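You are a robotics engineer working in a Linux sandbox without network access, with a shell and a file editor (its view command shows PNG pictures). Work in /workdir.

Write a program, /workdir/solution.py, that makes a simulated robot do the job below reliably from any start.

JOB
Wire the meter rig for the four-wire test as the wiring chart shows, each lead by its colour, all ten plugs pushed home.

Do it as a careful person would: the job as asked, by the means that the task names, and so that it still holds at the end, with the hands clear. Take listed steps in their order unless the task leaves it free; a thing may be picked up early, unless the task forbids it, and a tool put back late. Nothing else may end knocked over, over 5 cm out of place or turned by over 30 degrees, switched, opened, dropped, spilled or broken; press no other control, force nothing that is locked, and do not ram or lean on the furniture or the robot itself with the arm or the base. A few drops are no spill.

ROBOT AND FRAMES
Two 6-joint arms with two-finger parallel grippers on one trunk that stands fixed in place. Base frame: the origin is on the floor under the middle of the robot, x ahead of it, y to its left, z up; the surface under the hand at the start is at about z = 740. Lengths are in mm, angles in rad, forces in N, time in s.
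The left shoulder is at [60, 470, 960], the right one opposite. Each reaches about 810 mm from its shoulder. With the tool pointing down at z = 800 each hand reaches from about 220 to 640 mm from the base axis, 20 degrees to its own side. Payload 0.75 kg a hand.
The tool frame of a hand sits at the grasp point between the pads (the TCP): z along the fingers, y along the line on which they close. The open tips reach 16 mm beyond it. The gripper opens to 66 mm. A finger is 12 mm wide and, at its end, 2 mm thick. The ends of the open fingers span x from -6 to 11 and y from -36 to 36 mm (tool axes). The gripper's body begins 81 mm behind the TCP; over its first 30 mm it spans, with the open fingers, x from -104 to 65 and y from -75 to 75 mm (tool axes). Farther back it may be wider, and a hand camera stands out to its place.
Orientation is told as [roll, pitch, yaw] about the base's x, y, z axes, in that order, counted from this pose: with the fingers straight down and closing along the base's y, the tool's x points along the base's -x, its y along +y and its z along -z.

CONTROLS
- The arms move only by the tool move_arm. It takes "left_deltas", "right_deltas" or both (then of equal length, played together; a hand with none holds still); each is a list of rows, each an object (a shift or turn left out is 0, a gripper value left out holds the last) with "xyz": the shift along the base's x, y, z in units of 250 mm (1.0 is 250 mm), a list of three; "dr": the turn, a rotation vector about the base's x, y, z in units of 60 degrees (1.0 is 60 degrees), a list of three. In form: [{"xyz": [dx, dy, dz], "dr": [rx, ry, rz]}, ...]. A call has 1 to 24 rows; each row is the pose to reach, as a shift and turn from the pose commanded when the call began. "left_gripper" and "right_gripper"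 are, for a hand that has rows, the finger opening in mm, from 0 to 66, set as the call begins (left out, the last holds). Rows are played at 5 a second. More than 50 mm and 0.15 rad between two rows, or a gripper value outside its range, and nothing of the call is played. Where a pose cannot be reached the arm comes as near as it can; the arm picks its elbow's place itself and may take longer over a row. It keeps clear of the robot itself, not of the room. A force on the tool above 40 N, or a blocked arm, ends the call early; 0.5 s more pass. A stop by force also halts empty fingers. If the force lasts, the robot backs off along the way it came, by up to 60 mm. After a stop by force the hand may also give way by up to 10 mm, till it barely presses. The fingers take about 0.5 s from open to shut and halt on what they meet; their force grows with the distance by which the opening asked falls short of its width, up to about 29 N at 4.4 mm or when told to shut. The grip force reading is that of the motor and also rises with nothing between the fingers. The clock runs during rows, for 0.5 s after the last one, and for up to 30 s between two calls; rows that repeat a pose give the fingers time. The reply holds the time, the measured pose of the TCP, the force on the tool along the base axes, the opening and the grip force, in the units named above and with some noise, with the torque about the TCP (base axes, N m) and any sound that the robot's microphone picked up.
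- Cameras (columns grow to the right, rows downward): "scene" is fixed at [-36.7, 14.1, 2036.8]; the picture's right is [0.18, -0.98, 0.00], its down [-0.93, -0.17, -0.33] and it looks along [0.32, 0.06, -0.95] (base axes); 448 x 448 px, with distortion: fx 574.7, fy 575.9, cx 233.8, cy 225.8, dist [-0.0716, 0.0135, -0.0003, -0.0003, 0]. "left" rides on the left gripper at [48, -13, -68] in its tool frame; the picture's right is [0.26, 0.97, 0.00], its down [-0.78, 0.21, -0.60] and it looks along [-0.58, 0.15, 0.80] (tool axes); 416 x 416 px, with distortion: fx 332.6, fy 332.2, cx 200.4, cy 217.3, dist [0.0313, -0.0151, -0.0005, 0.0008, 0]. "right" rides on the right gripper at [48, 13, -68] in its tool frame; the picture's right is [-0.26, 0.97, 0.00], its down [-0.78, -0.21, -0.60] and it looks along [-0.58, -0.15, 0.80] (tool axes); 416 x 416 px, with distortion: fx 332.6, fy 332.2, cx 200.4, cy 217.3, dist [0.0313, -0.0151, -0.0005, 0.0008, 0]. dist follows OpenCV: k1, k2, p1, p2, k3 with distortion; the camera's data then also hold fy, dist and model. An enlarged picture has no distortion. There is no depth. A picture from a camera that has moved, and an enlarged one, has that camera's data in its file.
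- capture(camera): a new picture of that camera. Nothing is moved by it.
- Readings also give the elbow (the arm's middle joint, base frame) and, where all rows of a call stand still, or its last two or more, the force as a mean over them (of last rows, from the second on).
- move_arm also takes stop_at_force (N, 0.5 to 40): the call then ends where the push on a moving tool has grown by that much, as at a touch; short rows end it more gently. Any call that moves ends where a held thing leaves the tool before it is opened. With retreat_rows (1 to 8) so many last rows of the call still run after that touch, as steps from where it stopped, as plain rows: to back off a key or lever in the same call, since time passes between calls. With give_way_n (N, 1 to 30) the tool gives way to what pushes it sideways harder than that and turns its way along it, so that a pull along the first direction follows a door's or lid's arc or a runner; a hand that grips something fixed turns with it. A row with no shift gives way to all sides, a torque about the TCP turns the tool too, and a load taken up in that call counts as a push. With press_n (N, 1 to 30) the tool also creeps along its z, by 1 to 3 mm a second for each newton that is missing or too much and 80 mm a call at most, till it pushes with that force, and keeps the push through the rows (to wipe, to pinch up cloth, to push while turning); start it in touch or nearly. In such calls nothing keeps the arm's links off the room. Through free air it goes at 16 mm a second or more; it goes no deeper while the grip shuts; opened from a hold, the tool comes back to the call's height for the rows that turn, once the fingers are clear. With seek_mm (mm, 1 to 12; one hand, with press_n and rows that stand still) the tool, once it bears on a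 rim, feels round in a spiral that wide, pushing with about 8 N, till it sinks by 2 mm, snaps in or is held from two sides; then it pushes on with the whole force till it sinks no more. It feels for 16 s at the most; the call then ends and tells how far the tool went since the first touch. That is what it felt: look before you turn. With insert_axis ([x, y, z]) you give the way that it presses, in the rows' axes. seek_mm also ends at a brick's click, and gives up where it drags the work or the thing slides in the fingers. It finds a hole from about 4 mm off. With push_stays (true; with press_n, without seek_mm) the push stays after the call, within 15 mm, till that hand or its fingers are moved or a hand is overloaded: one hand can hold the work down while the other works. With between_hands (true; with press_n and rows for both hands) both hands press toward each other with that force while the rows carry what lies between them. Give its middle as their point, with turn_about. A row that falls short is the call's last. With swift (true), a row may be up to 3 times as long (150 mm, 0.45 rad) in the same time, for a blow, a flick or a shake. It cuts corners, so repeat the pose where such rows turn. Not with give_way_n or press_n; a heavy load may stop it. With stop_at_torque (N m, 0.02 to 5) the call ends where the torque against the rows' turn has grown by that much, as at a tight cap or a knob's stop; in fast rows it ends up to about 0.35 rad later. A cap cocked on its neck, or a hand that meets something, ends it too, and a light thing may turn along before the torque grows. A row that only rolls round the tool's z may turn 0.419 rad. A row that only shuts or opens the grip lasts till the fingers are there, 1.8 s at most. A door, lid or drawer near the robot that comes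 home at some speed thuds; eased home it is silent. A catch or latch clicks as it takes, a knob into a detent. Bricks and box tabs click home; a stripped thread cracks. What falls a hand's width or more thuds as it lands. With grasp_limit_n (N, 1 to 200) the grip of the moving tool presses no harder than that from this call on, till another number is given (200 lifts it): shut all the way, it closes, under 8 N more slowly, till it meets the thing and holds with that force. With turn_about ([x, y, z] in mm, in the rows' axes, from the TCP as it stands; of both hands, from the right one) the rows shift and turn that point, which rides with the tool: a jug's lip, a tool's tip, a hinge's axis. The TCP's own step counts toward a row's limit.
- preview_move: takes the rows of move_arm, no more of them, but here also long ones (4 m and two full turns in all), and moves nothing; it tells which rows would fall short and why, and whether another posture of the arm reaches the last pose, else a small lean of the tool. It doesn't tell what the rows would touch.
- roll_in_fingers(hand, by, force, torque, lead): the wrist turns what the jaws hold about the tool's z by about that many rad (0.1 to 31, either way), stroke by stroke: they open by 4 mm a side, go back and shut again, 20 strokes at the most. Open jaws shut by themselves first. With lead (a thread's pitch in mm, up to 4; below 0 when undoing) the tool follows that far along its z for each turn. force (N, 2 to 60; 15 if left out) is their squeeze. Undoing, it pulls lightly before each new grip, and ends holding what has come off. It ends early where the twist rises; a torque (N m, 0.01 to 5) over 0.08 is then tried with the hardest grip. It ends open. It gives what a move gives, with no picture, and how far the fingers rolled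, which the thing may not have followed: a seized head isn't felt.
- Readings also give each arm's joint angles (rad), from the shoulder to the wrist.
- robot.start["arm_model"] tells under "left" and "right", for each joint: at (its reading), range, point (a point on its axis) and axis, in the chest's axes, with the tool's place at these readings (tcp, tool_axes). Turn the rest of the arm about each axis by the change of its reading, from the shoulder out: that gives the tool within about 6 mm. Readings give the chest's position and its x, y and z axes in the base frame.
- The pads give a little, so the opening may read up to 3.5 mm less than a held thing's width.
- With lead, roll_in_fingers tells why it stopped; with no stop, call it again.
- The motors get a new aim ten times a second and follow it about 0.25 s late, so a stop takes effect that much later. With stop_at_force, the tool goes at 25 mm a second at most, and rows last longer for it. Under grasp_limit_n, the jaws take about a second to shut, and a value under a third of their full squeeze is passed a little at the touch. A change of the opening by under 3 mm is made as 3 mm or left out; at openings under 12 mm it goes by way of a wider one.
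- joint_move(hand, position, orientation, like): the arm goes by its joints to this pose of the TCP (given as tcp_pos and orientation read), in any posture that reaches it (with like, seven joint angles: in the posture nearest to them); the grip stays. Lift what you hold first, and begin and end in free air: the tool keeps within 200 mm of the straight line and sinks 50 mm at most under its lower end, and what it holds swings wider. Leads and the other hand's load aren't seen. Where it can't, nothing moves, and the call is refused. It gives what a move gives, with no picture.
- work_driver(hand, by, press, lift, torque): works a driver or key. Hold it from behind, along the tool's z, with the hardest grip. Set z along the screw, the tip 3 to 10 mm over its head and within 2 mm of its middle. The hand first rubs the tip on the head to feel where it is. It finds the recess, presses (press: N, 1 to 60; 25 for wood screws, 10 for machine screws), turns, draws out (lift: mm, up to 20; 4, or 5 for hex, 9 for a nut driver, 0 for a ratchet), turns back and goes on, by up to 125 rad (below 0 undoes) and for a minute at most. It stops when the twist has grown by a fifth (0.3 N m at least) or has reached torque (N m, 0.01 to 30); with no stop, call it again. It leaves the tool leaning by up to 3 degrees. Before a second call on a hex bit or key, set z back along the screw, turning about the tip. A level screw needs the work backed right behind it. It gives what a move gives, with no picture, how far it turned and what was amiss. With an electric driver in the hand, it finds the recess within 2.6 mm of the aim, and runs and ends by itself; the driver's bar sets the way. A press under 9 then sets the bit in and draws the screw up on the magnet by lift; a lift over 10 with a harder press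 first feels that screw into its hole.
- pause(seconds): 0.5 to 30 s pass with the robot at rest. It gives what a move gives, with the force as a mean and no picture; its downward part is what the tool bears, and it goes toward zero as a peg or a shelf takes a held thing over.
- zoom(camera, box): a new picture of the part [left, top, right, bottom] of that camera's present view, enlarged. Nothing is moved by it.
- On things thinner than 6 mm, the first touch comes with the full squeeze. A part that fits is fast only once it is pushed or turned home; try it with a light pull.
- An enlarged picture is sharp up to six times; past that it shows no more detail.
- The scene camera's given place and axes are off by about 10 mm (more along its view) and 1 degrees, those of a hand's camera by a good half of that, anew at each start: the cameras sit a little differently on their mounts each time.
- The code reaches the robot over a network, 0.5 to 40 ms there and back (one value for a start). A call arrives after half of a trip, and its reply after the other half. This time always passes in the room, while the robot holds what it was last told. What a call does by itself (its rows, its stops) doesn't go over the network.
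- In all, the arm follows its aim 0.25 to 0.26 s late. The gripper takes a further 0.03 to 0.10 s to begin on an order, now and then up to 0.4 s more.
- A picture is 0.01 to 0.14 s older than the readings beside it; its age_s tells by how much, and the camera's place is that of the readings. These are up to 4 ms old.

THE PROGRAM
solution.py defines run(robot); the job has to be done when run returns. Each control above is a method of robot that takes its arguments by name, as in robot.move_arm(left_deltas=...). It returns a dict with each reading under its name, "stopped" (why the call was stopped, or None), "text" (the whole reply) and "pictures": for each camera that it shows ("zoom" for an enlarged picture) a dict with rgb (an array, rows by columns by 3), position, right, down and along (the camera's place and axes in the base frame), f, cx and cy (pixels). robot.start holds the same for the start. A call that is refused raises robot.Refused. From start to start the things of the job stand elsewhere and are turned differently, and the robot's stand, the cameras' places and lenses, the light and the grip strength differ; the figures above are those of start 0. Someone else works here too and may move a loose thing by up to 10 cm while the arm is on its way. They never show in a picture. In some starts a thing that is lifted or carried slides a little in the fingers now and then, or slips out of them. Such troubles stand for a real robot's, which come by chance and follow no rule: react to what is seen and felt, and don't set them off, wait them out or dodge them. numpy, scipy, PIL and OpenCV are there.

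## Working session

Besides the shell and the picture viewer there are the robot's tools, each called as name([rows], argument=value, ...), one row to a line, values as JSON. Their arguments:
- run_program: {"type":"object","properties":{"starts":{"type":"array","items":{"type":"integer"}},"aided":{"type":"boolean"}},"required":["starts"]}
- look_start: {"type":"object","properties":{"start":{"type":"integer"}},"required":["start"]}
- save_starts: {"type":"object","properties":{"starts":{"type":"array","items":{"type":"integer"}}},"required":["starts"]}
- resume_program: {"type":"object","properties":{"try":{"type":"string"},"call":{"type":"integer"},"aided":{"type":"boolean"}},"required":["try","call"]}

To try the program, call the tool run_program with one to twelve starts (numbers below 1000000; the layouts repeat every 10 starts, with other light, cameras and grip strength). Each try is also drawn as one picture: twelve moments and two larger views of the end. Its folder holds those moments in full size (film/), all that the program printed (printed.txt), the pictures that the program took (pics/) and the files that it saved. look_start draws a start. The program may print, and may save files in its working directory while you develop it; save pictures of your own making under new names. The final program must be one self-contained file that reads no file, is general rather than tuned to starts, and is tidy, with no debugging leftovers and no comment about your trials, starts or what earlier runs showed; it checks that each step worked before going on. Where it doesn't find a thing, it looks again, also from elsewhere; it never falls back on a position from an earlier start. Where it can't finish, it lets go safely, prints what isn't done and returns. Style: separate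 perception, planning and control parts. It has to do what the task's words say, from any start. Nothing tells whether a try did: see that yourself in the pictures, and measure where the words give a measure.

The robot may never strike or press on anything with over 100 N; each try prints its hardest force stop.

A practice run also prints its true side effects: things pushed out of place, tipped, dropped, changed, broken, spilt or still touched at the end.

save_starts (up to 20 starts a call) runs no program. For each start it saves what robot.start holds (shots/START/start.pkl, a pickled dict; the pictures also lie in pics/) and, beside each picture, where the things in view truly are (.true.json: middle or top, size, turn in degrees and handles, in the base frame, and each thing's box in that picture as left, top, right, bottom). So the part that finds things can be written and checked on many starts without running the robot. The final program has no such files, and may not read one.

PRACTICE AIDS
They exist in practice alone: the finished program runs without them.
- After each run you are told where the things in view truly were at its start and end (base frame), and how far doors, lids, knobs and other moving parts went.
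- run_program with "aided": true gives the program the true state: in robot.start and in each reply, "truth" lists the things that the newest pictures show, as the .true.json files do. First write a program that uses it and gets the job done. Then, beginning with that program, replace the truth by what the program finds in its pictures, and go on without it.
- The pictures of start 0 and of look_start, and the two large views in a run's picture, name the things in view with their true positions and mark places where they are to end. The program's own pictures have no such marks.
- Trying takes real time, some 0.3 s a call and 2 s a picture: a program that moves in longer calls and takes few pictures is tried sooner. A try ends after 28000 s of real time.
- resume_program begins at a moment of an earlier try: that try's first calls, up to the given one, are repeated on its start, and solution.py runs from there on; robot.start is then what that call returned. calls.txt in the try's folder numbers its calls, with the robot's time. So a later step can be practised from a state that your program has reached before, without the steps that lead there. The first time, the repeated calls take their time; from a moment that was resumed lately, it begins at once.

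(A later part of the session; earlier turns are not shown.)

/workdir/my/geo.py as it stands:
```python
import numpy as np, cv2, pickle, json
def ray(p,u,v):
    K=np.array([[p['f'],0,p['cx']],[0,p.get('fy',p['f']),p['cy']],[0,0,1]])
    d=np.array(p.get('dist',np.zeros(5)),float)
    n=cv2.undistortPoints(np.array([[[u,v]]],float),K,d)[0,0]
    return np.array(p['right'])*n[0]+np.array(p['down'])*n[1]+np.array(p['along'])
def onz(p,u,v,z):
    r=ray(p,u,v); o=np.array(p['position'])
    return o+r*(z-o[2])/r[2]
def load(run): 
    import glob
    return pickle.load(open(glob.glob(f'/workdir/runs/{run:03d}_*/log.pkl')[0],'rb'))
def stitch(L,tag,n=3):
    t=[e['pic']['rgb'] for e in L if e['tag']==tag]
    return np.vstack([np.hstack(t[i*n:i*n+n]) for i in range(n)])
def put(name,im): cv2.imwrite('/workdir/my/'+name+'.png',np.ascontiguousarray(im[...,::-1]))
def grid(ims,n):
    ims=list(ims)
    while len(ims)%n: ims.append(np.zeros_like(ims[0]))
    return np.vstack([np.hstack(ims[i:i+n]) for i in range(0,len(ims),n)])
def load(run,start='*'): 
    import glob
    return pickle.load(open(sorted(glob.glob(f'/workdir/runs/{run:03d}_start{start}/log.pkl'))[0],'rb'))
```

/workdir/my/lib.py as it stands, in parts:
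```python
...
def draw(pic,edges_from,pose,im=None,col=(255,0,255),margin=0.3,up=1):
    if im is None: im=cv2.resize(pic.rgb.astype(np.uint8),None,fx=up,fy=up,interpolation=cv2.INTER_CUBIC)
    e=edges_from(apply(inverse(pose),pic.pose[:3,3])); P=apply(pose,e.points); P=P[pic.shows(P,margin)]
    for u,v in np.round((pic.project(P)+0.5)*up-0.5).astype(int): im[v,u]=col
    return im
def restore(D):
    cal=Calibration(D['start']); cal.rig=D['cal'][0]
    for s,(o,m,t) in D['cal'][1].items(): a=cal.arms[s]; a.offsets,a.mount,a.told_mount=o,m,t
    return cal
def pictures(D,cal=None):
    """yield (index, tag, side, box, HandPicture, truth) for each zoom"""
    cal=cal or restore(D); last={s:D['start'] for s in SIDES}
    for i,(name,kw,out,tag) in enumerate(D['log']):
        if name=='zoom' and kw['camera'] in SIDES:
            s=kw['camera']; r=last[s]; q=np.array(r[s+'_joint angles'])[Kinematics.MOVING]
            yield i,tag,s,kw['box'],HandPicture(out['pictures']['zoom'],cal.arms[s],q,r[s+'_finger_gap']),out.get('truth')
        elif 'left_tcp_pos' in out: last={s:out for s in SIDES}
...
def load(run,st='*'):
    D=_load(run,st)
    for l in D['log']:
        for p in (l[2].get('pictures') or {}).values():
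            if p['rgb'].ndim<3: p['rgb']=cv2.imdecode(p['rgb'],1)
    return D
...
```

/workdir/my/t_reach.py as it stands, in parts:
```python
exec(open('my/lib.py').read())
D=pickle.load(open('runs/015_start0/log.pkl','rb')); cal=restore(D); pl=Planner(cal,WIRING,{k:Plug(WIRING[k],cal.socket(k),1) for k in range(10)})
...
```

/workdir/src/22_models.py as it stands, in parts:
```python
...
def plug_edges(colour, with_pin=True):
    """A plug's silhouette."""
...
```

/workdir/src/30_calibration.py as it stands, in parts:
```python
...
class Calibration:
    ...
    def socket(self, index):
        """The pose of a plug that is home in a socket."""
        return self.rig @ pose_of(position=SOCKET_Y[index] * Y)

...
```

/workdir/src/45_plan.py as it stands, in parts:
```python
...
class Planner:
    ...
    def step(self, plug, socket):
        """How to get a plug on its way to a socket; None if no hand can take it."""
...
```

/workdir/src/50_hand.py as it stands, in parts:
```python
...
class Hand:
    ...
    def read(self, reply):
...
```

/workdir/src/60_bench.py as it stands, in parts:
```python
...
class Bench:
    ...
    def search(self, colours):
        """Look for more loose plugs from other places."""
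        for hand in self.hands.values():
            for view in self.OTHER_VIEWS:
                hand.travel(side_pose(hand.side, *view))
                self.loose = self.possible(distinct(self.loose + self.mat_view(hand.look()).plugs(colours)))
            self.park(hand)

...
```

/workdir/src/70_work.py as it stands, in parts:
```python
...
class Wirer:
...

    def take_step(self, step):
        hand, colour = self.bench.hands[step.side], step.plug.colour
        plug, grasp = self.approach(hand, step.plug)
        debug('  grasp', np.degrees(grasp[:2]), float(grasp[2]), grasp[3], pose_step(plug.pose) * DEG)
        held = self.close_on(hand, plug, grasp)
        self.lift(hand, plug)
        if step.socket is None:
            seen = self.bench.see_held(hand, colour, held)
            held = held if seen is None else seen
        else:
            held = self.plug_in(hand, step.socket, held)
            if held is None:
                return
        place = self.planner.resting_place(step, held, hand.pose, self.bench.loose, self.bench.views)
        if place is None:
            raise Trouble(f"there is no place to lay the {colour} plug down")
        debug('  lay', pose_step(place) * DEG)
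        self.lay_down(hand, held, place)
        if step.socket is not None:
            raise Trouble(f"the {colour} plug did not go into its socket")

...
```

```bash
cd /workdir && grep -E 'STEP|TROUBLE|STOP|pushed' runs/016_start4/dbg.txt | sed 's/  */ /g; s/take_step//; s/the //g' | cut -c1-90 | paste -sd' ' | sed 's/ \[[0-9]*\] TROUBLE/ !/g; s/ \[[0-9]*\] pushed/ pushed/g; s/ \(\[[0-9]*\] STEP\)/\n\1/g' | cut -c1-170
```

```text
[124] STEP  blue [474. 8.] (6, 'right', 'right') ! blue plug is not where it was seen
[139] STEP  blue [475. 7.] (6, 'right', 'right') ! blue plug is not where it was seen
[154] STEP  blue [473. 7.] (6, 'right', 'right') ! blue plug is not where it was seen
[169] STEP  blue [474. 7.] (6, 'right', 'right') ! blue plug is not where it was seen
[184] STEP  red [394. -9.] (2, 'left', 'left') pushed 0.4 N 15.1 [-19.8 7.8 1.4] 21.3 snap bend 1.45 sways 0
[238] STEP  black [402. 139.] (None, 'left', 'right')
[265] STEP  black [385. -13.] (7, 'right', 'right') ! black plug is not where it was seen
[280] STEP  black [385. -13.] (7, 'right', 'right') ! black plug is not where it was seen
[295] STEP  black [385. -13.] (7, 'right', 'right') ! black plug is not where it was seen
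[310] STEP  black [385. -13.] (7, 'right', 'right') ! black plug is not where it was seen
[325] STEP  black [385. -12.] (7, 'right', 'right') ! black plug is not where it was seen
[340] STEP  yellow [ 478. -182.] (None, 'right', 'left')
[371] STEP  yellow [326. -61.] (3, 'left', 'left') pushed 1.1 N 16.4 [-16.8 3.1 3.3] 17.4 snap bend 1.45 sways 0
[424] STEP  blue [478. 71.] (None, 'left', 'right')
[451] STEP  yellow [383. -85.] (4, 'left', 'left') ! fingers shut to 12.9 mm instead of on yellow plug
[475] STEP  yellow [384. -83.] (4, 'left', 'left') ! fingers shut to 12.9 mm instead of on yellow plug
[497] STEP  yellow [384. -85.] (4, 'left', 'left') ! fingers shut to 12.9 mm instead of on yellow plug
[521] STEP  yellow [384. -88.] (4, 'left', 'left') ! fingers shut to 12.9 mm instead of on yellow plug
[544] STEP  green [466. 240.] (None, 'left', 'right')
[571] STEP  green [327. -20.] (8, 'right', 'right') ! green plug is not where it was seen
[588] STEP  green [327. -19.] (8, 'right', 'right') ! green plug is not where it was seen
[605] STEP  green [326. -19.] (8, 'right', 'right') ! green plug is not where it was seen
[622] STEP  green [326. -18.] (8, 'right', 'right') ! green plug is not where it was seen
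[639] STEP  red [393. -53.] (1, 'left', 'left') pushed 0.6 N 16.0 [-16. 4.4 -0.2] 16.6 snap bend 1.77 sways 0
[690] STEP  blue [460. 14.] (6, 'left', 'right') ! blue plug is not where it was seen
[705] STEP  blue [460. 14.] (6, 'left', 'right') [750] STOP [2. 0.2 2.4] pushed -1.3 N 0.0 [2. 0.2 2.4] 3.1 bend 1.22 sways 2 [777] STOP [-1.7 1.5 2.7] pushed -2.9 N 0.0 
[844] STEP  blue [336. -34.] (9, 'right', 'right') ! fingers shut to 12.9 mm instead of on blue plug
[869] STEP  green [366. 21.] (5, 'left', 'left') pushed 1.5 N 15.0 [-16.1 4.6 0.3] 16.7 snap bend 1.31 sways 1
[922] STEP  green [418. 262.] (None, 'left', 'right')
[949] STEP  green [334. 47.] (8, 'right', 'right') ! green plug is not where it was seen
[964] STEP  green [334. 47.] (8, 'right', 'right') ! green plug is not where it was seen
[979] STEP  green [334. 46.] (8, 'right', 'right') ! green plug is not where it was seen
[994] STEP  yellow [391. -21.] (4, 'left', 'left') pushed -0.3 N 10.3 [-17.2 7.8 4.1] 19.3 snap bend 1.35 sways 0
[1042] STEP  black [406. 14.] (7, 'right', 'right') ! right arm was stopped: stopped in row 3 (right hand): held thing left tool;
[1068] STEP  black [411. 19.] (7, 'right', 'right') ! fingers shut to 0.0 mm instead of on black plug
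[1092] STEP  black [411. 16.] (7, 'right', 'right') ! fingers shut to 0.0 mm instead of on black plug
[1118] STEP  black [409. 14.] (7, 'right', 'right') pushed 0.9 N 10.6 [-10.8 -1.8 2.6] 11.3 snap bend 1.31 sways 0
[1167] STEP  blue [329. -54.] (9, 'right', 'right') ! fingers shut to 12.9 mm instead of on blue plug
[1191] STEP  blue [328. -54.] (9, 'right', 'right') ! blue plug is not in fingers
[1219] STEP  blue [ 444. -115.] (9, 'right', 'right') ! blue plug is not where it was seen
[1236] STEP  blue [ 445. -115.] (9, 'right', 'right') ! blue plug is not where it was seen
[1253] STEP  green [330. 31.] (8, 'right', 'right') ! fingers shut to 12.9 mm instead of on green plug
[1278] STEP  green [330. 31.] (8, 'right', 'right') ! fingers shut to 12.9 mm instead of on green plug
[1303] STEP  green [327. 31.] (8, 'right', 'right') ! fingers shut to 12.9 mm instead of on green plug
[1328] STEP  green [329. 31.] (8, 'right', 'right') ! fingers shut to 12.9 mm instead of on green plug
[1353] STEP  green [326. 31.] (8, 'right', 'right') ! green plug did not go into its socket
[1384] STEP  green [329. -11.] (8, 'right', 'right') ! green plug is not where it was seen
[1401] STEP  blue [ 444. -114.] (9, 'right', 'right') ! blue plug is not where it was seen
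[1418] STEP  blue [ 444. -115.] (9, 'right', 'right') ! blue plug is not where it was seen
[1435] STEP  blue [ 445. -115.] (9, 'right', 'right') ! blue plug is not where it was seen
[1452] STEP  blue [ 445. -115.] (9, 'right', 'right') ! blue plug is not where it was seen
[1469] STEP  blue [ 444. -114.] (9, 'right', 'right') ! blue plug is not where it was seen
[1486] STEP  blue [ 444. -114.] (9, 'right', 'right') ! blue plug is not where it was seen
[1503] STEP  green [330. -11.] (8, 'right', 'right') ! green plug is not where it was seen
[1520] STEP  green [330. -11.] (8, 'right', 'right') ! green plug is not where it was seen
[1537] STEP  green [330. -11.] (8, 'right', 'right') ! green plug is not where it was seen
[1554] STEP  green [330. -11.] (8, 'right', 'right') ! green plug is not where it was seen
[1571] STEP  green [330. -11.] (8, 'right', 'right') ! green plug is not where it was seen
[1588] STEP  green [330. -11.] (8, 'right', 'right') ! green plug is not where it was seen
[1605] STEP  blue [ 444. -115.] (9, 'right', 'right') ! blue plug is not where it was seen
```

View /workdir/runs/016_start4/film.png

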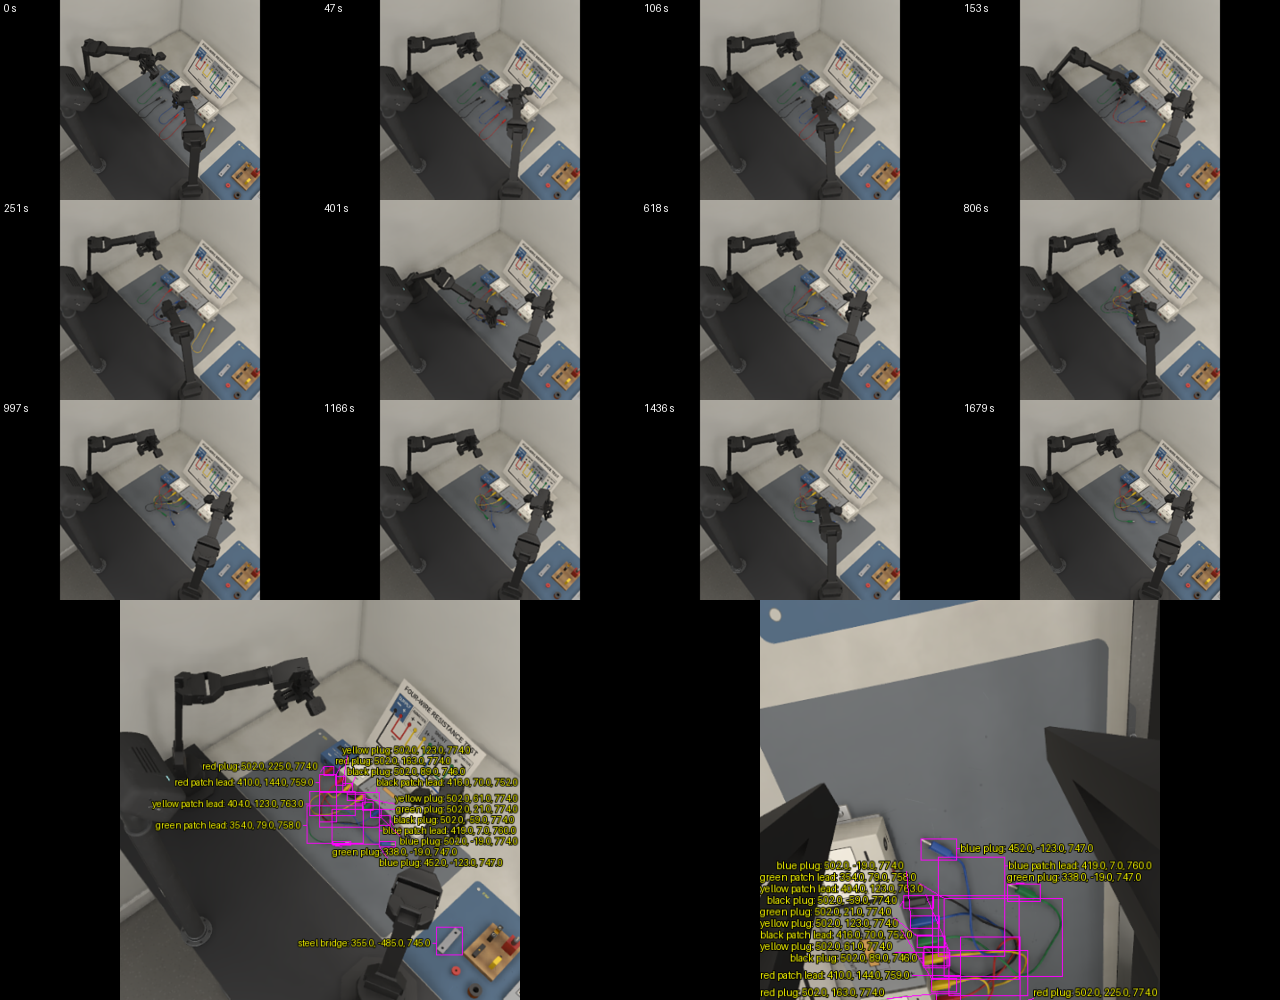

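```bash
cd /workdir && cat > my/show.py <<'P'
# usage: show.py run start idx...   (indices of zoom calls, 0-based; a-b = all zooms in range)
exec(open('my/lib.py').read())
D=load(int(sys.argv[1]),int(sys.argv[2])); cal=restore(D); want=set()
for a in sys.argv[3:]:
    lo,_,hi=a.partition('-'); want|=set(range(int(lo),int(hi or lo)+1))
ims=[]
for i,tag,s,box,p,tr in pictures(D,cal):
    if i in want:
        im=np.ascontiguousarray(np.clip(255*(p.rgb/255.)**0.8,0,255).astype(np.uint8)[::-1,::-1]); im=cv2.resize(im,(312,312),interpolation=cv2.INTER_AREA)
        cv2.putText(im,f'{i} {s[0]}',(4,14),0,0.5,(255,255,0),1); ims.append(im)
put('show',grid(ims[:15],min(5,len(ims))))
P
python3 my/show.py 16 4 125-127 266-268 572-576 691-693 1220-1224
```

```text
(no output)
```

View /workdir/my/show.png

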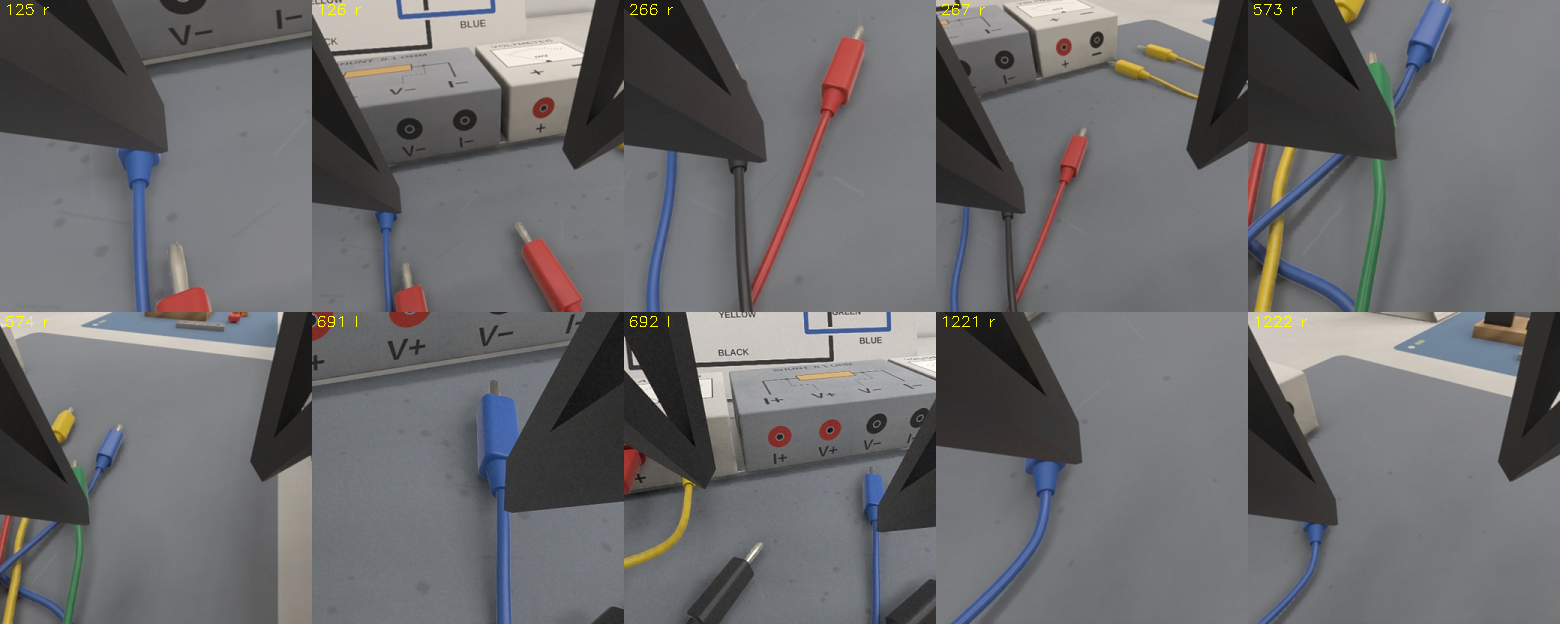

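```bash
cd /workdir && awk -F'[][]' '($2>=451 && $2<=475)||($2>=844&&$2<=860)||($2>=1042&&$2<=1085)||($2>=1191&&$2<=1210)||($2>=1353&&$2<=1375)' runs/016_start4/dbg.txt | grep -v loose | sed 's/  */ /g' | cut -c1-130; python3 my/show.py 16 4 452-456 845-850 1043-1048 1069-1073 1254-1259 1354-1366
```

```text
[451] STEP take_step yellow [383. -85.] (4, 'left', 'left')
[455] lying 485 0.97 0.76 [ -1.7 0.23 1.56 -36.48 0.11 0.81]
[455] grasp [30. 0.] -13.0 False [ 388.8 -101.28 750.48 0.21 0.31 -69.28]
[462] down [-1.73 1.09 -1.05] [ 8.7 -12.6 -2.6]
[463] gap 12.9
[463] TROUBLE the fingers shut to 12.9 mm instead of on the yellow plug
[475] STEP take_step yellow [384. -83.] (4, 'left', 'left')
[844] STEP take_step blue [336. -34.] (9, 'right', 'right')
[849] lying 518 0.95 0.85 [-1.82 -0.74 1.61 20.01 1.08 -2.14]
[849] grasp [15. 0.] -19.0 False [337.25 -52.41 750.15 1.1 1.14 -87.92]
[855] down [ 0.17 -0.7 -0.34] [-10.1 -17.5 3. ]
[856] gap 12.9
[856] TROUBLE the fingers shut to 12.9 mm instead of on the blue plug
[1042] STEP take_step black [406. 14.] (7, 'right', 'right')
[1047] lying 490 0.9 0.92 [-1.12 0.25 0.85 -4.35 0.67 0.32]
[1047] grasp [15. 24.] -13.0 False [412.23 0.25 749.66 0.39 0.61 -65.71]
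[1053] down [0.83 0.43 0.75] [ -6.7 -14.7 3.7]
[1054] gap 10.5
[1055] TROUBLE the right arm was stopped: stopped in row 3 (right hand): the held thing left the tool; the commanded pose is now t
[1068] STEP take_step black [411. 19.] (7, 'right', 'right')
[1073] lying 438 0.81 0.83 [ 1.91 0.72 -0.46 1.7 1.03 3.13]
[1073] grasp [15. 24.] -25.0 False [419.54 3.66 748.56 0.52 0.89 -60.86]
[1078] down [-0.6 -0.3 -0.92] [ -7.8 -17.2 4.6]
[1079] gap 0.0
[1079] TROUBLE the fingers shut to 0.0 mm instead of on the black plug
[1191] STEP take_step blue [328. -54.] (9, 'right', 'right')
[1196] lying 488 0.92 0.74 [-1.5 0.79 1.53 23.97 2.2 -1.64]
[1196] grasp [15. 0.] -22.0 False [ 324.62 -71.93 750.07 2.31 1.71 -107.13]
[1202] down [-0.57 -0.83 -0.43] [ -8.9 -14.3 3.2]
[1203] gap 12.5
[1205] held 111 0.7 [-2.02 -0.47 -1.06 2.71 5.74 -2.62]
[1207] TROUBLE the blue plug is not in the fingers
[1353] STEP take_step green [326. 31.] (8, 'right', 'right')
[1358] lying 460 0.81 0.93 [-0.99 -0.37 1.71 5.73 5.77 -0.98]
[1358] grasp [3. 0.] -16.0 False [ 323.92 11.64 750.06 5.11 4.23 -100.6 ]
[1363] down [ 0.33 -0.2 -0.08] [ -7.6 -15. 4.8]
[1364] gap 11.7
[1366] held 120 0.81 [-1.23 0.25 -1. -2.04 -7.13 1.29]
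[1366] lay [343.66 -12. 748.52 0. 0. 0. ]
[1372] TROUBLE the green plug did not go into its socket
```

View /workdir/my/show.png

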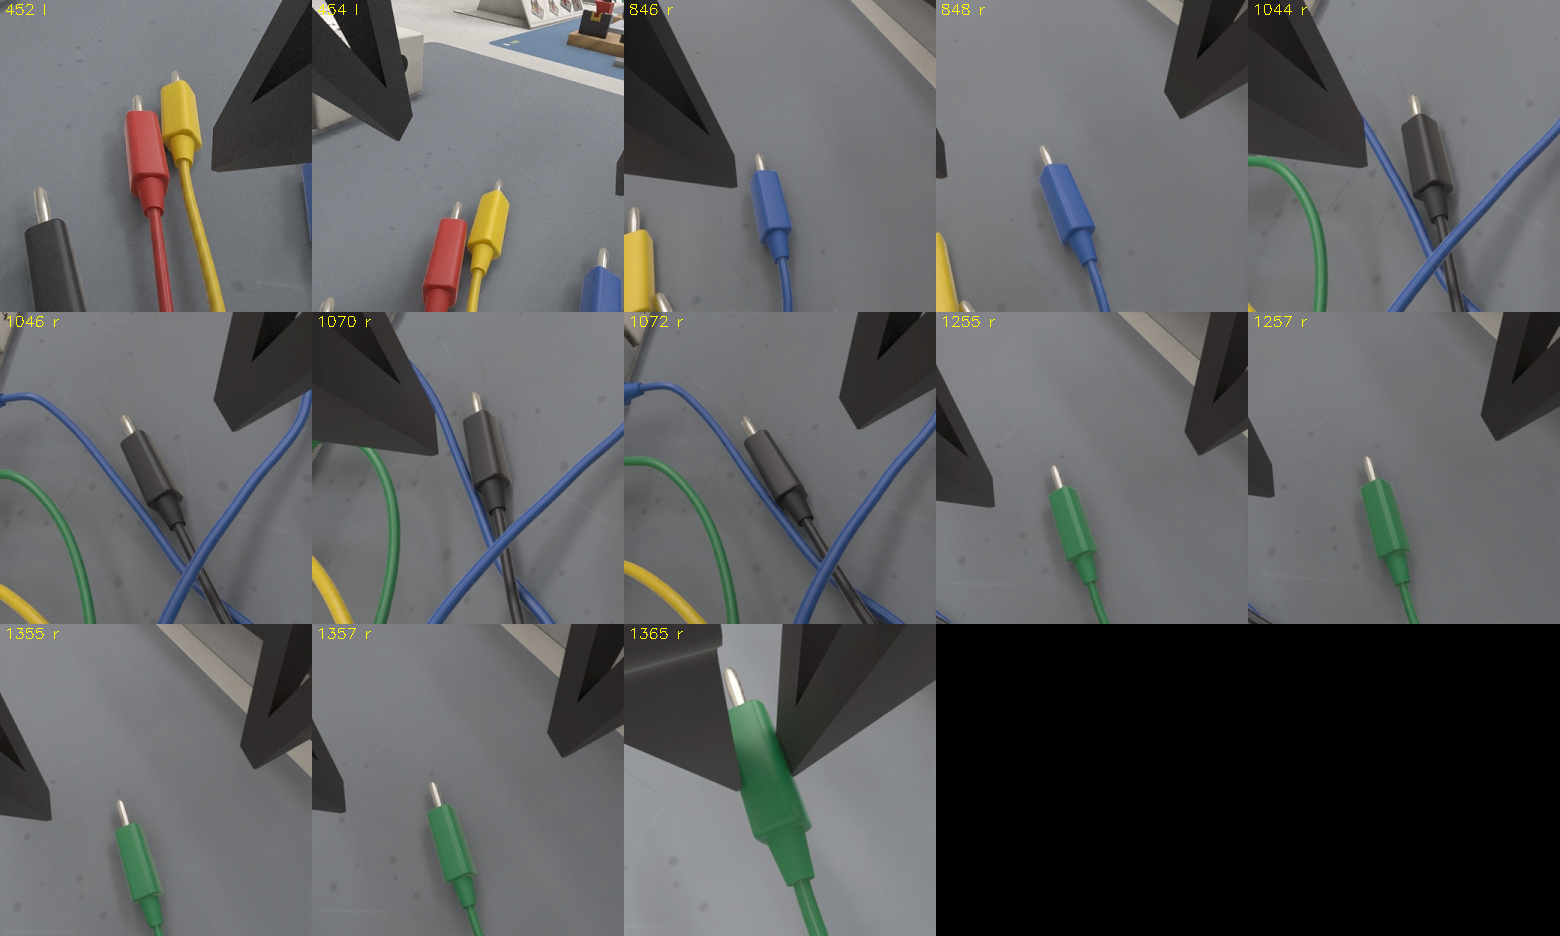

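```bash
cd /workdir && cat > my/track.py <<'P'
# usage: track.py run start colour [from to] : true places of that colour's plugs whenever they change
import pickle,sys,numpy as np
D=pickle.load(open(f'/workdir/runs/{int(sys.argv[1]):03d}_start{sys.argv[2]}/log.pkl','rb')); last=None
lo,hi=(int(sys.argv[4]),int(sys.argv[5])) if len(sys.argv)>4 else (0,1e9)
for i,(n,kw,out,tag) in enumerate(D['log']):
    P=sorted([(*map(int,t['centre']),int(t['yaw']+90)) for t in out.get('truth') or [] if t['name']==sys.argv[3]+' plug'],key=lambda p:-p[1])
    if len(P)==2 and lo<=i<=hi and (last is None or np.abs(np.array(P)-last)[:,:3].max()>6): print(i,P,end='; '); last=np.array(P)
    if lo<=i<=hi and out.get('heard'): print(f'<{i} {out["heard"]}>',end=' ')
P
python3 my/track.py 16 3 blue 220 900; echo; awk -F'[][]' '($2>=495 && $2<=540)||($2>=585&&$2<=603)' runs/016_start1/dbg.txt | grep -v loose | sed 's/  */ /g' | cut -c1-110
```

```text
220 [(502, -19, 774, 1), (502, -161, 774, 0)]; <270 snap> <349 snap> 379 [(442, -14, 752, 20), (502, -161, 774, 0)]; <379 pop> 381 [(373, 186, 756, -44), (502, -161, 774, -1)]; 382 [(368, 179, 756, -36), (502, -161, 774, -1)]; 383 [(367, 167, 751, -18), (502, -161, 774, -1)]; 384 [(375, 168, 751, -19), (502, -161, 774, -1)]; 386 [(385, 170, 751, -19), (502, -161, 774, -1)]; 390 [(392, 173, 751, -23), (502, -161, 774, -1)]; <405 snap> 434 [(397, 183, 751, -31), (502, -161, 774, -1)]; <457 snap> 536 [(400, 190, 751, -36), (502, -161, 774, -1)]; <563 snap> <645 snap> <702 snap> <782 snap> 837 [(401, 189, 805, -31), (502, -161, 774, 0)]; 839 [(379, 58, 771, 252), (502, -161, 774, 0)]; 840 [(374, 60, 759, 253), (502, -161, 774, 0)]; 841 [(373, 59, 751, 255), (502, -161, 774, 0)]; 844 [(366, 83, 748, -23), (502, -161, 774, 0)]; 865 [(363, 85, 796, -62),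 (502, -161, 774, 0)]; 867 [(454, -17, 781, 181), (502, -161, 774, 0)]; 869 [(463, -18, 774, 181), (502, -161, 774, 0)]; 870 [(474, -20, 774, 181), (502, -161, 774, 0)]; 872 [(482, -20, 774, 181), (502, -161, 774, 0)]; 876 [(489, -19, 774, 180), (502, -161, 774, 0)]; 883 [(496, -19, 774, 180), (502, -161, 774, 0)]; <891 snap> 
[495] STEP take_step black [407. -13.] (7, 'right', 'right')
[499] lying 374 0.71 0.79 [-0.03 0.99 0.82 3.91 0.29 -1.24]
[499] grasp [15. 0.] -19.0 False [419.46 -20.82 748.61 0.1 0.32 -33.24]
[504] down [ 0.23 -0.19 0.23] [-10.9 -16.3 4.2]
[505] gap 10.9
[507] held 127 0.98 [ 1.37 0.17 0.2 0.03 -0.76 -0.14]
[509] held 115 0.88 [ 0.26 -0.05 -0.25 -0.69 -0.58 -0.36]
[513] tip [-1.71 -0.64 0.37]
[513] push -18.2 N 0.0 [-0.72 0.13 -0.17 0.17 -0.03] [-10.1 -8.2 2.9] 
[514] push -16.2 N 0.0 [-1.35 -0.2 -0.24 0.18 -0.06] [-10.6 -9.1 3.6] 
[515] push -14.2 N 0.0 [ 0.06 -0.46 -0.32 0.19 0.13] [-10. -8.8 2.6] 
[516] push -13.7 N 0.6 [ 0.4 -0.44 0.21 0.64 -0.02] [-8.3 -7.4 5.5] 
[517] push -13.6 N 1.3 [ 0.36 -0.64 0.07 0.55 0.07] [-5.9 -5.5 7.6] 
[518] push -13.6 N 2.0 [ 0.44 -0.79 -0.06 0.38 -0.01] [-9.1 -6.3 5.9] 
[519] push -11.0 N 1.8 [ 0.51 -0.76 0.14 -0.29 -0.25] [-1.4 -0.3 2.9] 
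[520] push -10.6 N 2.4 [ 0.45 -1.04 0.11 -0.51 -0.12] [-14.7 -10.4 3.6] 
[521] push -10.0 N 3.6 [ 0.47 -1. 0.07 -0.27 -0.1 ] [-16.3 -11.9 4.3] 
[522] push -9.3 N 4.7 [ 0.51 -0.66 -0.29 0.29 0.14] [-18.5 -13. 4.6] 
[523] push -6.8 N 5.2 [ 0.3 -0.72 -0.29 -0.06 0.1 ] [-7.4 -2.8 1.2] 
[524] push -5.4 N 6.1 [ 0.12 -0.74 -0.25 -0.11 0.17] [-16.1 -10.1 4.1] 
[525] push -4.8 N 7.2 [ 0.26 -0.77 -0.04 0.14 -0.1 ] [-19.8 -12.2 6.1] 
[526] push -3.8 N 8.3 [ 0.58 -0.75 -0.01 0.42 -0.13] [-19.1 -11.4 7.1] 
[527] push -3.5 N 9.5 [ 0.75 -1.16 0.09 0.36 0.01] [-22.1 -14.4 6.7] 
[528] push -3.0 N 10.7 [ 1.12 -1.31 -0.03 0.24 -0.25] [-14.7 -8. 7.8] 
[529] push -2.8 N 12.1 [ 1.19 -1.52 0.06 0.13 0.02] [-21.1 -11.9 7.8] 
[530] push -2.7 N 13.5 [ 1.29 -1.67 -0.04 0.31 0.09] [-21.3 -13. 9.5] 
[531] push -2.6 N 14.8 [ 1.38 -1.86 0.14 0.29 0.02] [-17.5 -7.6 8.6] 
[532] push -2.6 N 16.2 [ 1.17 -2.14 0.07 0.24 0.02] [-20.7 -8.7 8.1] 
[533] push -2.6 N 17.6 [ 1.17 -2.14 0.07 0.24 0.02] [-25.2 -11.1 8.1] 
[534] push -2.5 N 19.0 [ 1.3 -2.21 0.06 0.12 -0.09] [-25.6 -12.4 8.3] 
[535] push -2.3 N 20.3 [ 1.25 -2.39 -0.05 0.12 -0.24] [-29. -14.7 8.2] 
[536] STOP [-4.4 -5.2 4.5]
[536] pushed -2.3 N 0.0 [-4.4 -5.2 4.5] 8.2 bend 1.25 sways 0
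[540] held 119 0.89 [-0.33 -0.07 1.31 -0.1 -3.14 -0.48]
[585] push -13.9 N 2.7 [ 0.81 0.28 -0.24 0.31 -0.05] [-5.3 -2. 5.3] 
[586] push -13.8 N 3.4 [ 1.36 -1.13 0.03 -0.16 -0.01] [-2.3 1.1 3.6] 
[587] push -13.7 N 4.1 [ 1.03 -1.07 0.01 -0.14 0.27] [-11.3 -4.1 3.2] 
[588] push -13.7 N 4.9 [ 1.25 -1.16 0.25 -0.15 0.26] [2.6 4.5 2.3] 
[589] push -13.7 N 5.6 [ 0.88 -1.42 -0.22 -0.3 0.14] [-4.5 0.9 -0.9] 
[590] push -13.7 N 6.3 [ 0.76 -1.32 -0.29 -0.35 0.19] [-8.1 -1.9 0.2] 
[591] push -12.2 N 6.5 [ 0.68 -0.64 0.25 -0.23 -0.09] [-0.3 6. -1.2] 
[592] push -12.2 N 7.2 [ 0.52 -0.65 0.14 -0.16 -0.12] [-9. -1.6 -1.6] 
[593] push -12.3 N 8.0 [ 0.29 -0.17 0.13 -0.1 -0.01] [-12.6 -3.5 -2.3] 
[594] push -12.2 N 8.7 [-0.12 0.07 0.03 0.14 0.07] [-15.9 -5.6 -1.8] 
[595] push -12.2 N 9.5 [-0.24 0.06 0.02 0.15 0.24] [-13.7 -3.4 -1.2] 
[596] push -12.0 N 10.1 [-0.21 0.5 -0.36 0.25 -0.36] [-18.6 -7.9 0. ] 
[597] push -11.7 N 10.7 [-0.06 0.89 -0.25 0.24 -0.35] [-14.3 -3.5 -1.3] 
[598] push -10.4 N 11.0 [ 0.07 1.19 -0.21 0.12 -0.4 ] [-11. -1.7 -0.3] 
[599] push -7.4 N 11.3 [-0.58 1.27 -0.04 -0.27 -0.07] [-17.1 -4. -0.7] 
[600] push -4.3 N 11.6 [-0.53 1.36 0.07 0.02 -0. ] [-22.6 -10.9 4. ] 
[601] push -3.6 N 12.7 [-0.29 1.47 -0.03 0.42 -0.01] [-26.4 -14.4 5.4] 
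[602] push -3.0 N 13.9 [ 0.16 1.55 0.15 0.52 -0.06] [-27.6 -14.8 6.2] 
[603] push 1.2 N 13.7 [-0.04 1.19 0.09 -0.01 -0.29] [-24.8 -10.7 3.6] snap
[603] pushed 1.2 N 13.7 [-24.8 -10.7 3.6] 27.2 snap bend 1.13 sways 0
```

```bash
cd /workdir && cat > my/pushes.py <<'P'
import re,sys,glob
for f in sorted(sum((glob.glob(f'/workdir/runs/{int(a):03d}_start*/dbg.txt') for a in sys.argv[1:]),[])):
    cur=[]; print(f.split('/')[-2])
    for l in open(f):
        m=re.search(r'push (-?[\d.]+) N ([\d.]+) \[(.*?)\] \[(.*?)\]',l)
        if 'STEP' in l: step=re.search(r'STEP \w+ (\w+) .*\((\w+), .(\w)',l).groups()
        if m: cur.append((float(m[1]),float(m[2]),[float(v) for v in m[3].split()],[float(v) for v in m[4].split()]))
        if 'pushed' in l:
            snap='snap' in l; c=cur[-2] if snap else cur[-1]; e=[x for x in cur if x[0]<-12.5][-1]
            print(f' {l.split()[0]:7s}{step[0][:3]}{step[1]}{step[2]} n{len(cur):2d} {"ok" if snap else "NO"} entry N{e[1]:.0f} yz {e[2][0]:.1f} {e[2][1]:.1f} | end d{c[0]:.1f} N{c[1]:.0f} yz {c[2][0]:.1f} {c[2][1]:.1f} F {c[3][0]:.0f} {c[3][1]:.0f} {c[3][2]:.0f} max {max(sum(v*v for v in x[3])**.5 for x in cur):.0f}'); cur=[]
P
python3 my/pushes.py 16; python3 my/show.py 16 3 356-359 365-382
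```

```text
016_start1
 [162]  blu6l n21 ok entry N0 yz -0.2 -0.3 | end d-3.1 N16 yz -1.7 -0.5 F -29 14 6 max 33
 [218]  blu9r n25 ok entry N0 yz -0.3 0.4 | end d-1.9 N20 yz 0.6 -1.3 F -27 -11 4 max 29
 [293]  red2l n19 ok entry N1 yz -0.1 0.5 | end d-1.1 N13 yz -0.4 -0.6 F -21 7 1 max 23
 [371]  yel4l n18 ok entry N1 yz -0.1 -0.6 | end d-3.2 N12 yz -1.1 -0.5 F -22 9 6 max 28
 [453]  yel3l n23 ok entry N0 yz 0.0 -0.3 | end d-2.9 N18 yz -1.5 -0.7 F -25 8 4 max 29
 [536]  bla7r n23 NO entry N2 yz 0.4 -0.8 | end d-2.3 N20 yz 1.2 -2.4 F -29 -15 8 max 34
 [571]  bla7r n27 NO entry N0 yz 0.6 -0.5 | end d-2.1 N24 yz 1.0 -2.4 F -23 -7 5 max 37
 [603]  bla7r n25 ok entry N6 yz 0.8 -1.3 | end d-3.0 N14 yz 0.2 1.6 F -28 -15 6 max 32
 [656]  gre5l n22 ok entry N1 yz -0.6 0.2 | end d-3.1 N16 yz -1.3 -0.3 F -16 2 3 max 29
 [736]  gre8r n19 ok entry N1 yz -0.3 0.4 | end d-2.8 N14 yz 0.1 -1.3 F -27 -14 2 max 30
 [870]  red1l n18 ok entry N0 yz 0.9 -0.4 | end d-2.3 N15 yz -0.7 -0.5 F -24 7 4 max 25
 [920]  bla0l n16 ok entry N1 yz 0.1 -0.7 | end d-2.9 N13 yz -0.7 -0.5 F -26 7 6 max 28
016_start3
 [165]  blu6r n24 ok entry N0 yz 0.2 -0.7 | end d-3.1 N16 yz 0.6 0.8 F -26 -15 5 max 32
 [217]  blu9r n20 ok entry N0 yz -0.1 -0.2 | end d-0.7 N12 yz 0.3 -0.9 F -16 -4 3 max 22
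 [271]  bla0l n22 ok entry N0 yz -0.4 -0.6 | end d-2.6 N20 yz -0.7 -0.7 F -31 8 6 max 32
 [350]  bla7r n19 ok entry N0 yz 0.3 -0.5 | end d-1.0 N13 yz 1.2 -1.1 F -20 -9 3 max 29
 [406]  red2l n20 ok entry N0 yz -0.0 0.2 | end d-3.9 N15 yz -0.5 -0.5 F -23 9 6 max 27
 [458]  red1l n19 ok entry N2 yz -1.1 -0.7 | end d-2.5 N16 yz -0.7 -0.6 F -24 9 4 max 26
 [532]  yel4l n14 NO entry N10 yz 0.4 -0.2 | end d-13.1 N10 yz 0.4 -0.2 F -16 8 -1 max 18
 [564]  yel4l n25 ok entry N1 yz 0.3 -0.1 | end d-0.9 N18 yz -1.3 -2.1 F -9 -5 3 max 37
 [646]  yel3l n23 ok entry N1 yz -0.2 -0.1 | end d-3.1 N19 yz -0.5 -1.0 F -30 12 2 max 33
 [703]  gre5l n25 ok entry N1 yz -0.5 0.1 | end d-2.2 N20 yz -1.2 -1.0 F -22 5 3 max 31
 [783]  gre8r n21 ok entry N0 yz -0.7 1.0 | end d-1.0 N15 yz 0.4 -0.4 F -18 -5 1 max 27
 [892]  blu6r n20 ok entry N0 yz 0.4 -0.4 | end d-1.0 N14 yz 0.8 -0.6 F -18 -9 4 max 31
016_start4
 [224]  red2l n21 ok entry N0 yz -0.1 -0.5 | end d-2.5 N16 yz -0.3 -1.0 F -16 4 7 max 27
 [410]  yel3l n22 ok entry N0 yz -0.1 -0.1 | end d-2.8 N17 yz -0.1 -0.3 F -23 10 5 max 26
 [676]  red1l n20 ok entry N0 yz 0.5 -0.7 | end d-2.8 N17 yz 0.1 -0.6 F -24 10 3 max 26
 [750]  blu6l n25 NO entry N0 yz -0.1 0.1 | end d-1.3 N21 yz -0.9 -2.7 F -35 19 4 max 40
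 [777]  blu6l n19 NO entry N0 yz -0.2 -0.7 | end d-2.9 N14 yz -0.8 -1.0 F -26 18 7 max 32
 [801]  blu6l n17 NO entry N10 yz 0.7 -1.2 | end d-13.9 N10 yz 0.7 -1.2 F -4 -4 -4 max 23
 [830]  blu6l n23 ok entry N2 yz -0.3 -1.3 | end d-1.3 N14 yz -0.2 -1.5 F -17 7 3 max 40
 [908]  gre5l n22 ok entry N0 yz 0.1 -0.3 | end d-1.7 N15 yz -0.6 -1.7 F -23 9 2 max 35
 [1028] yel4l n17 ok entry N2 yz -0.3 -0.2 | end d-3.6 N10 yz -0.0 -0.2 F -20 11 8 max 24
 [1153] bla7r n17 ok entry N0 yz 1.0 0.5 | end d-2.7 N11 yz 1.3 -0.5 F -27 -16 7 max 32
```

View /workdir/my/show.png

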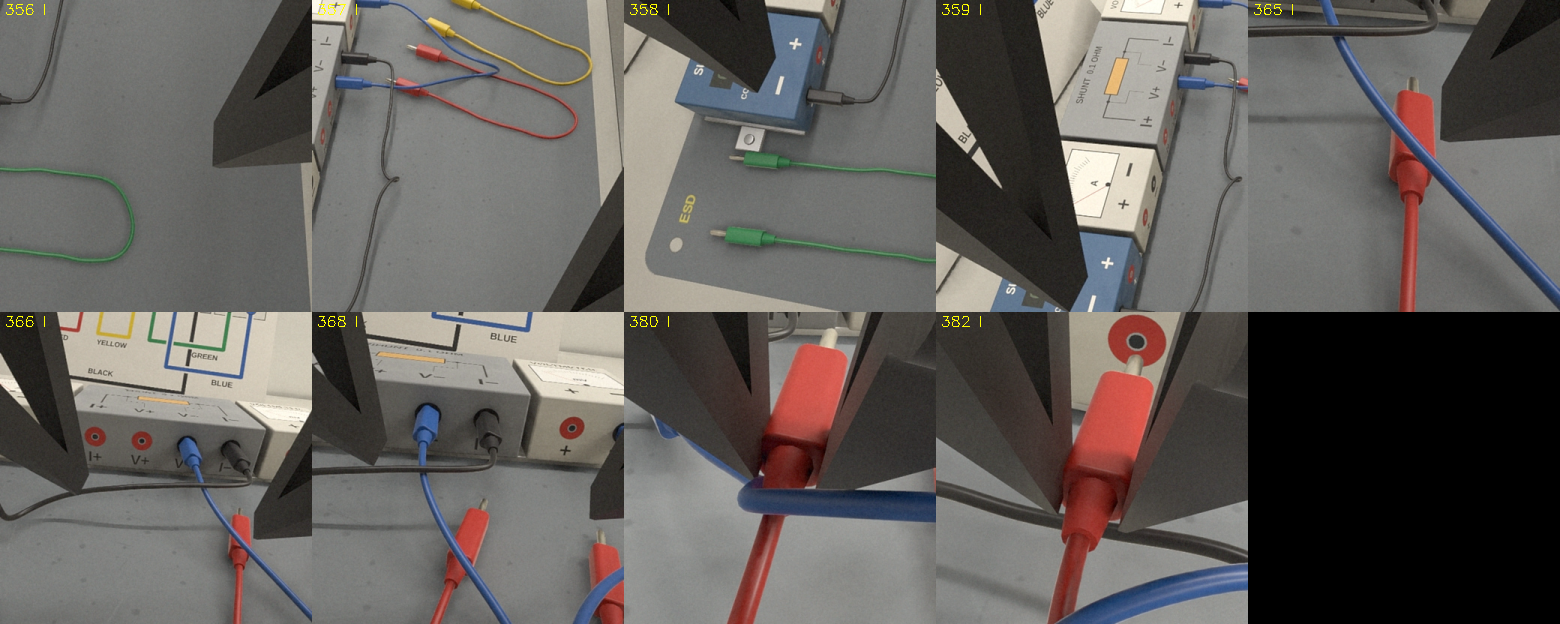

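```bash
cd /workdir && cat > my/t_seat.py <<'P'
exec(open('my/lib.py').read())
ims=[]
for st,want in ((1,{607:7,927:0,929:0,931:0,950:7}),(3,{275:0,790:0,792:0,794:0,811:7})):
  D=load(16,st); cal=restore(D)
  for i,tag,s,box,p,tr in pictures(D,cal):
    if i in want:
        im=draw(p,plug_edges('black',False),cal.socket(want[i])); ims.append(cv2.resize(np.ascontiguousarray(im[::-1,::-1]),(312,312),interpolation=cv2.INTER_AREA))
put('seat',grid(ims,5))
P
python3 my/t_seat.py
```

```text
(no output)
```

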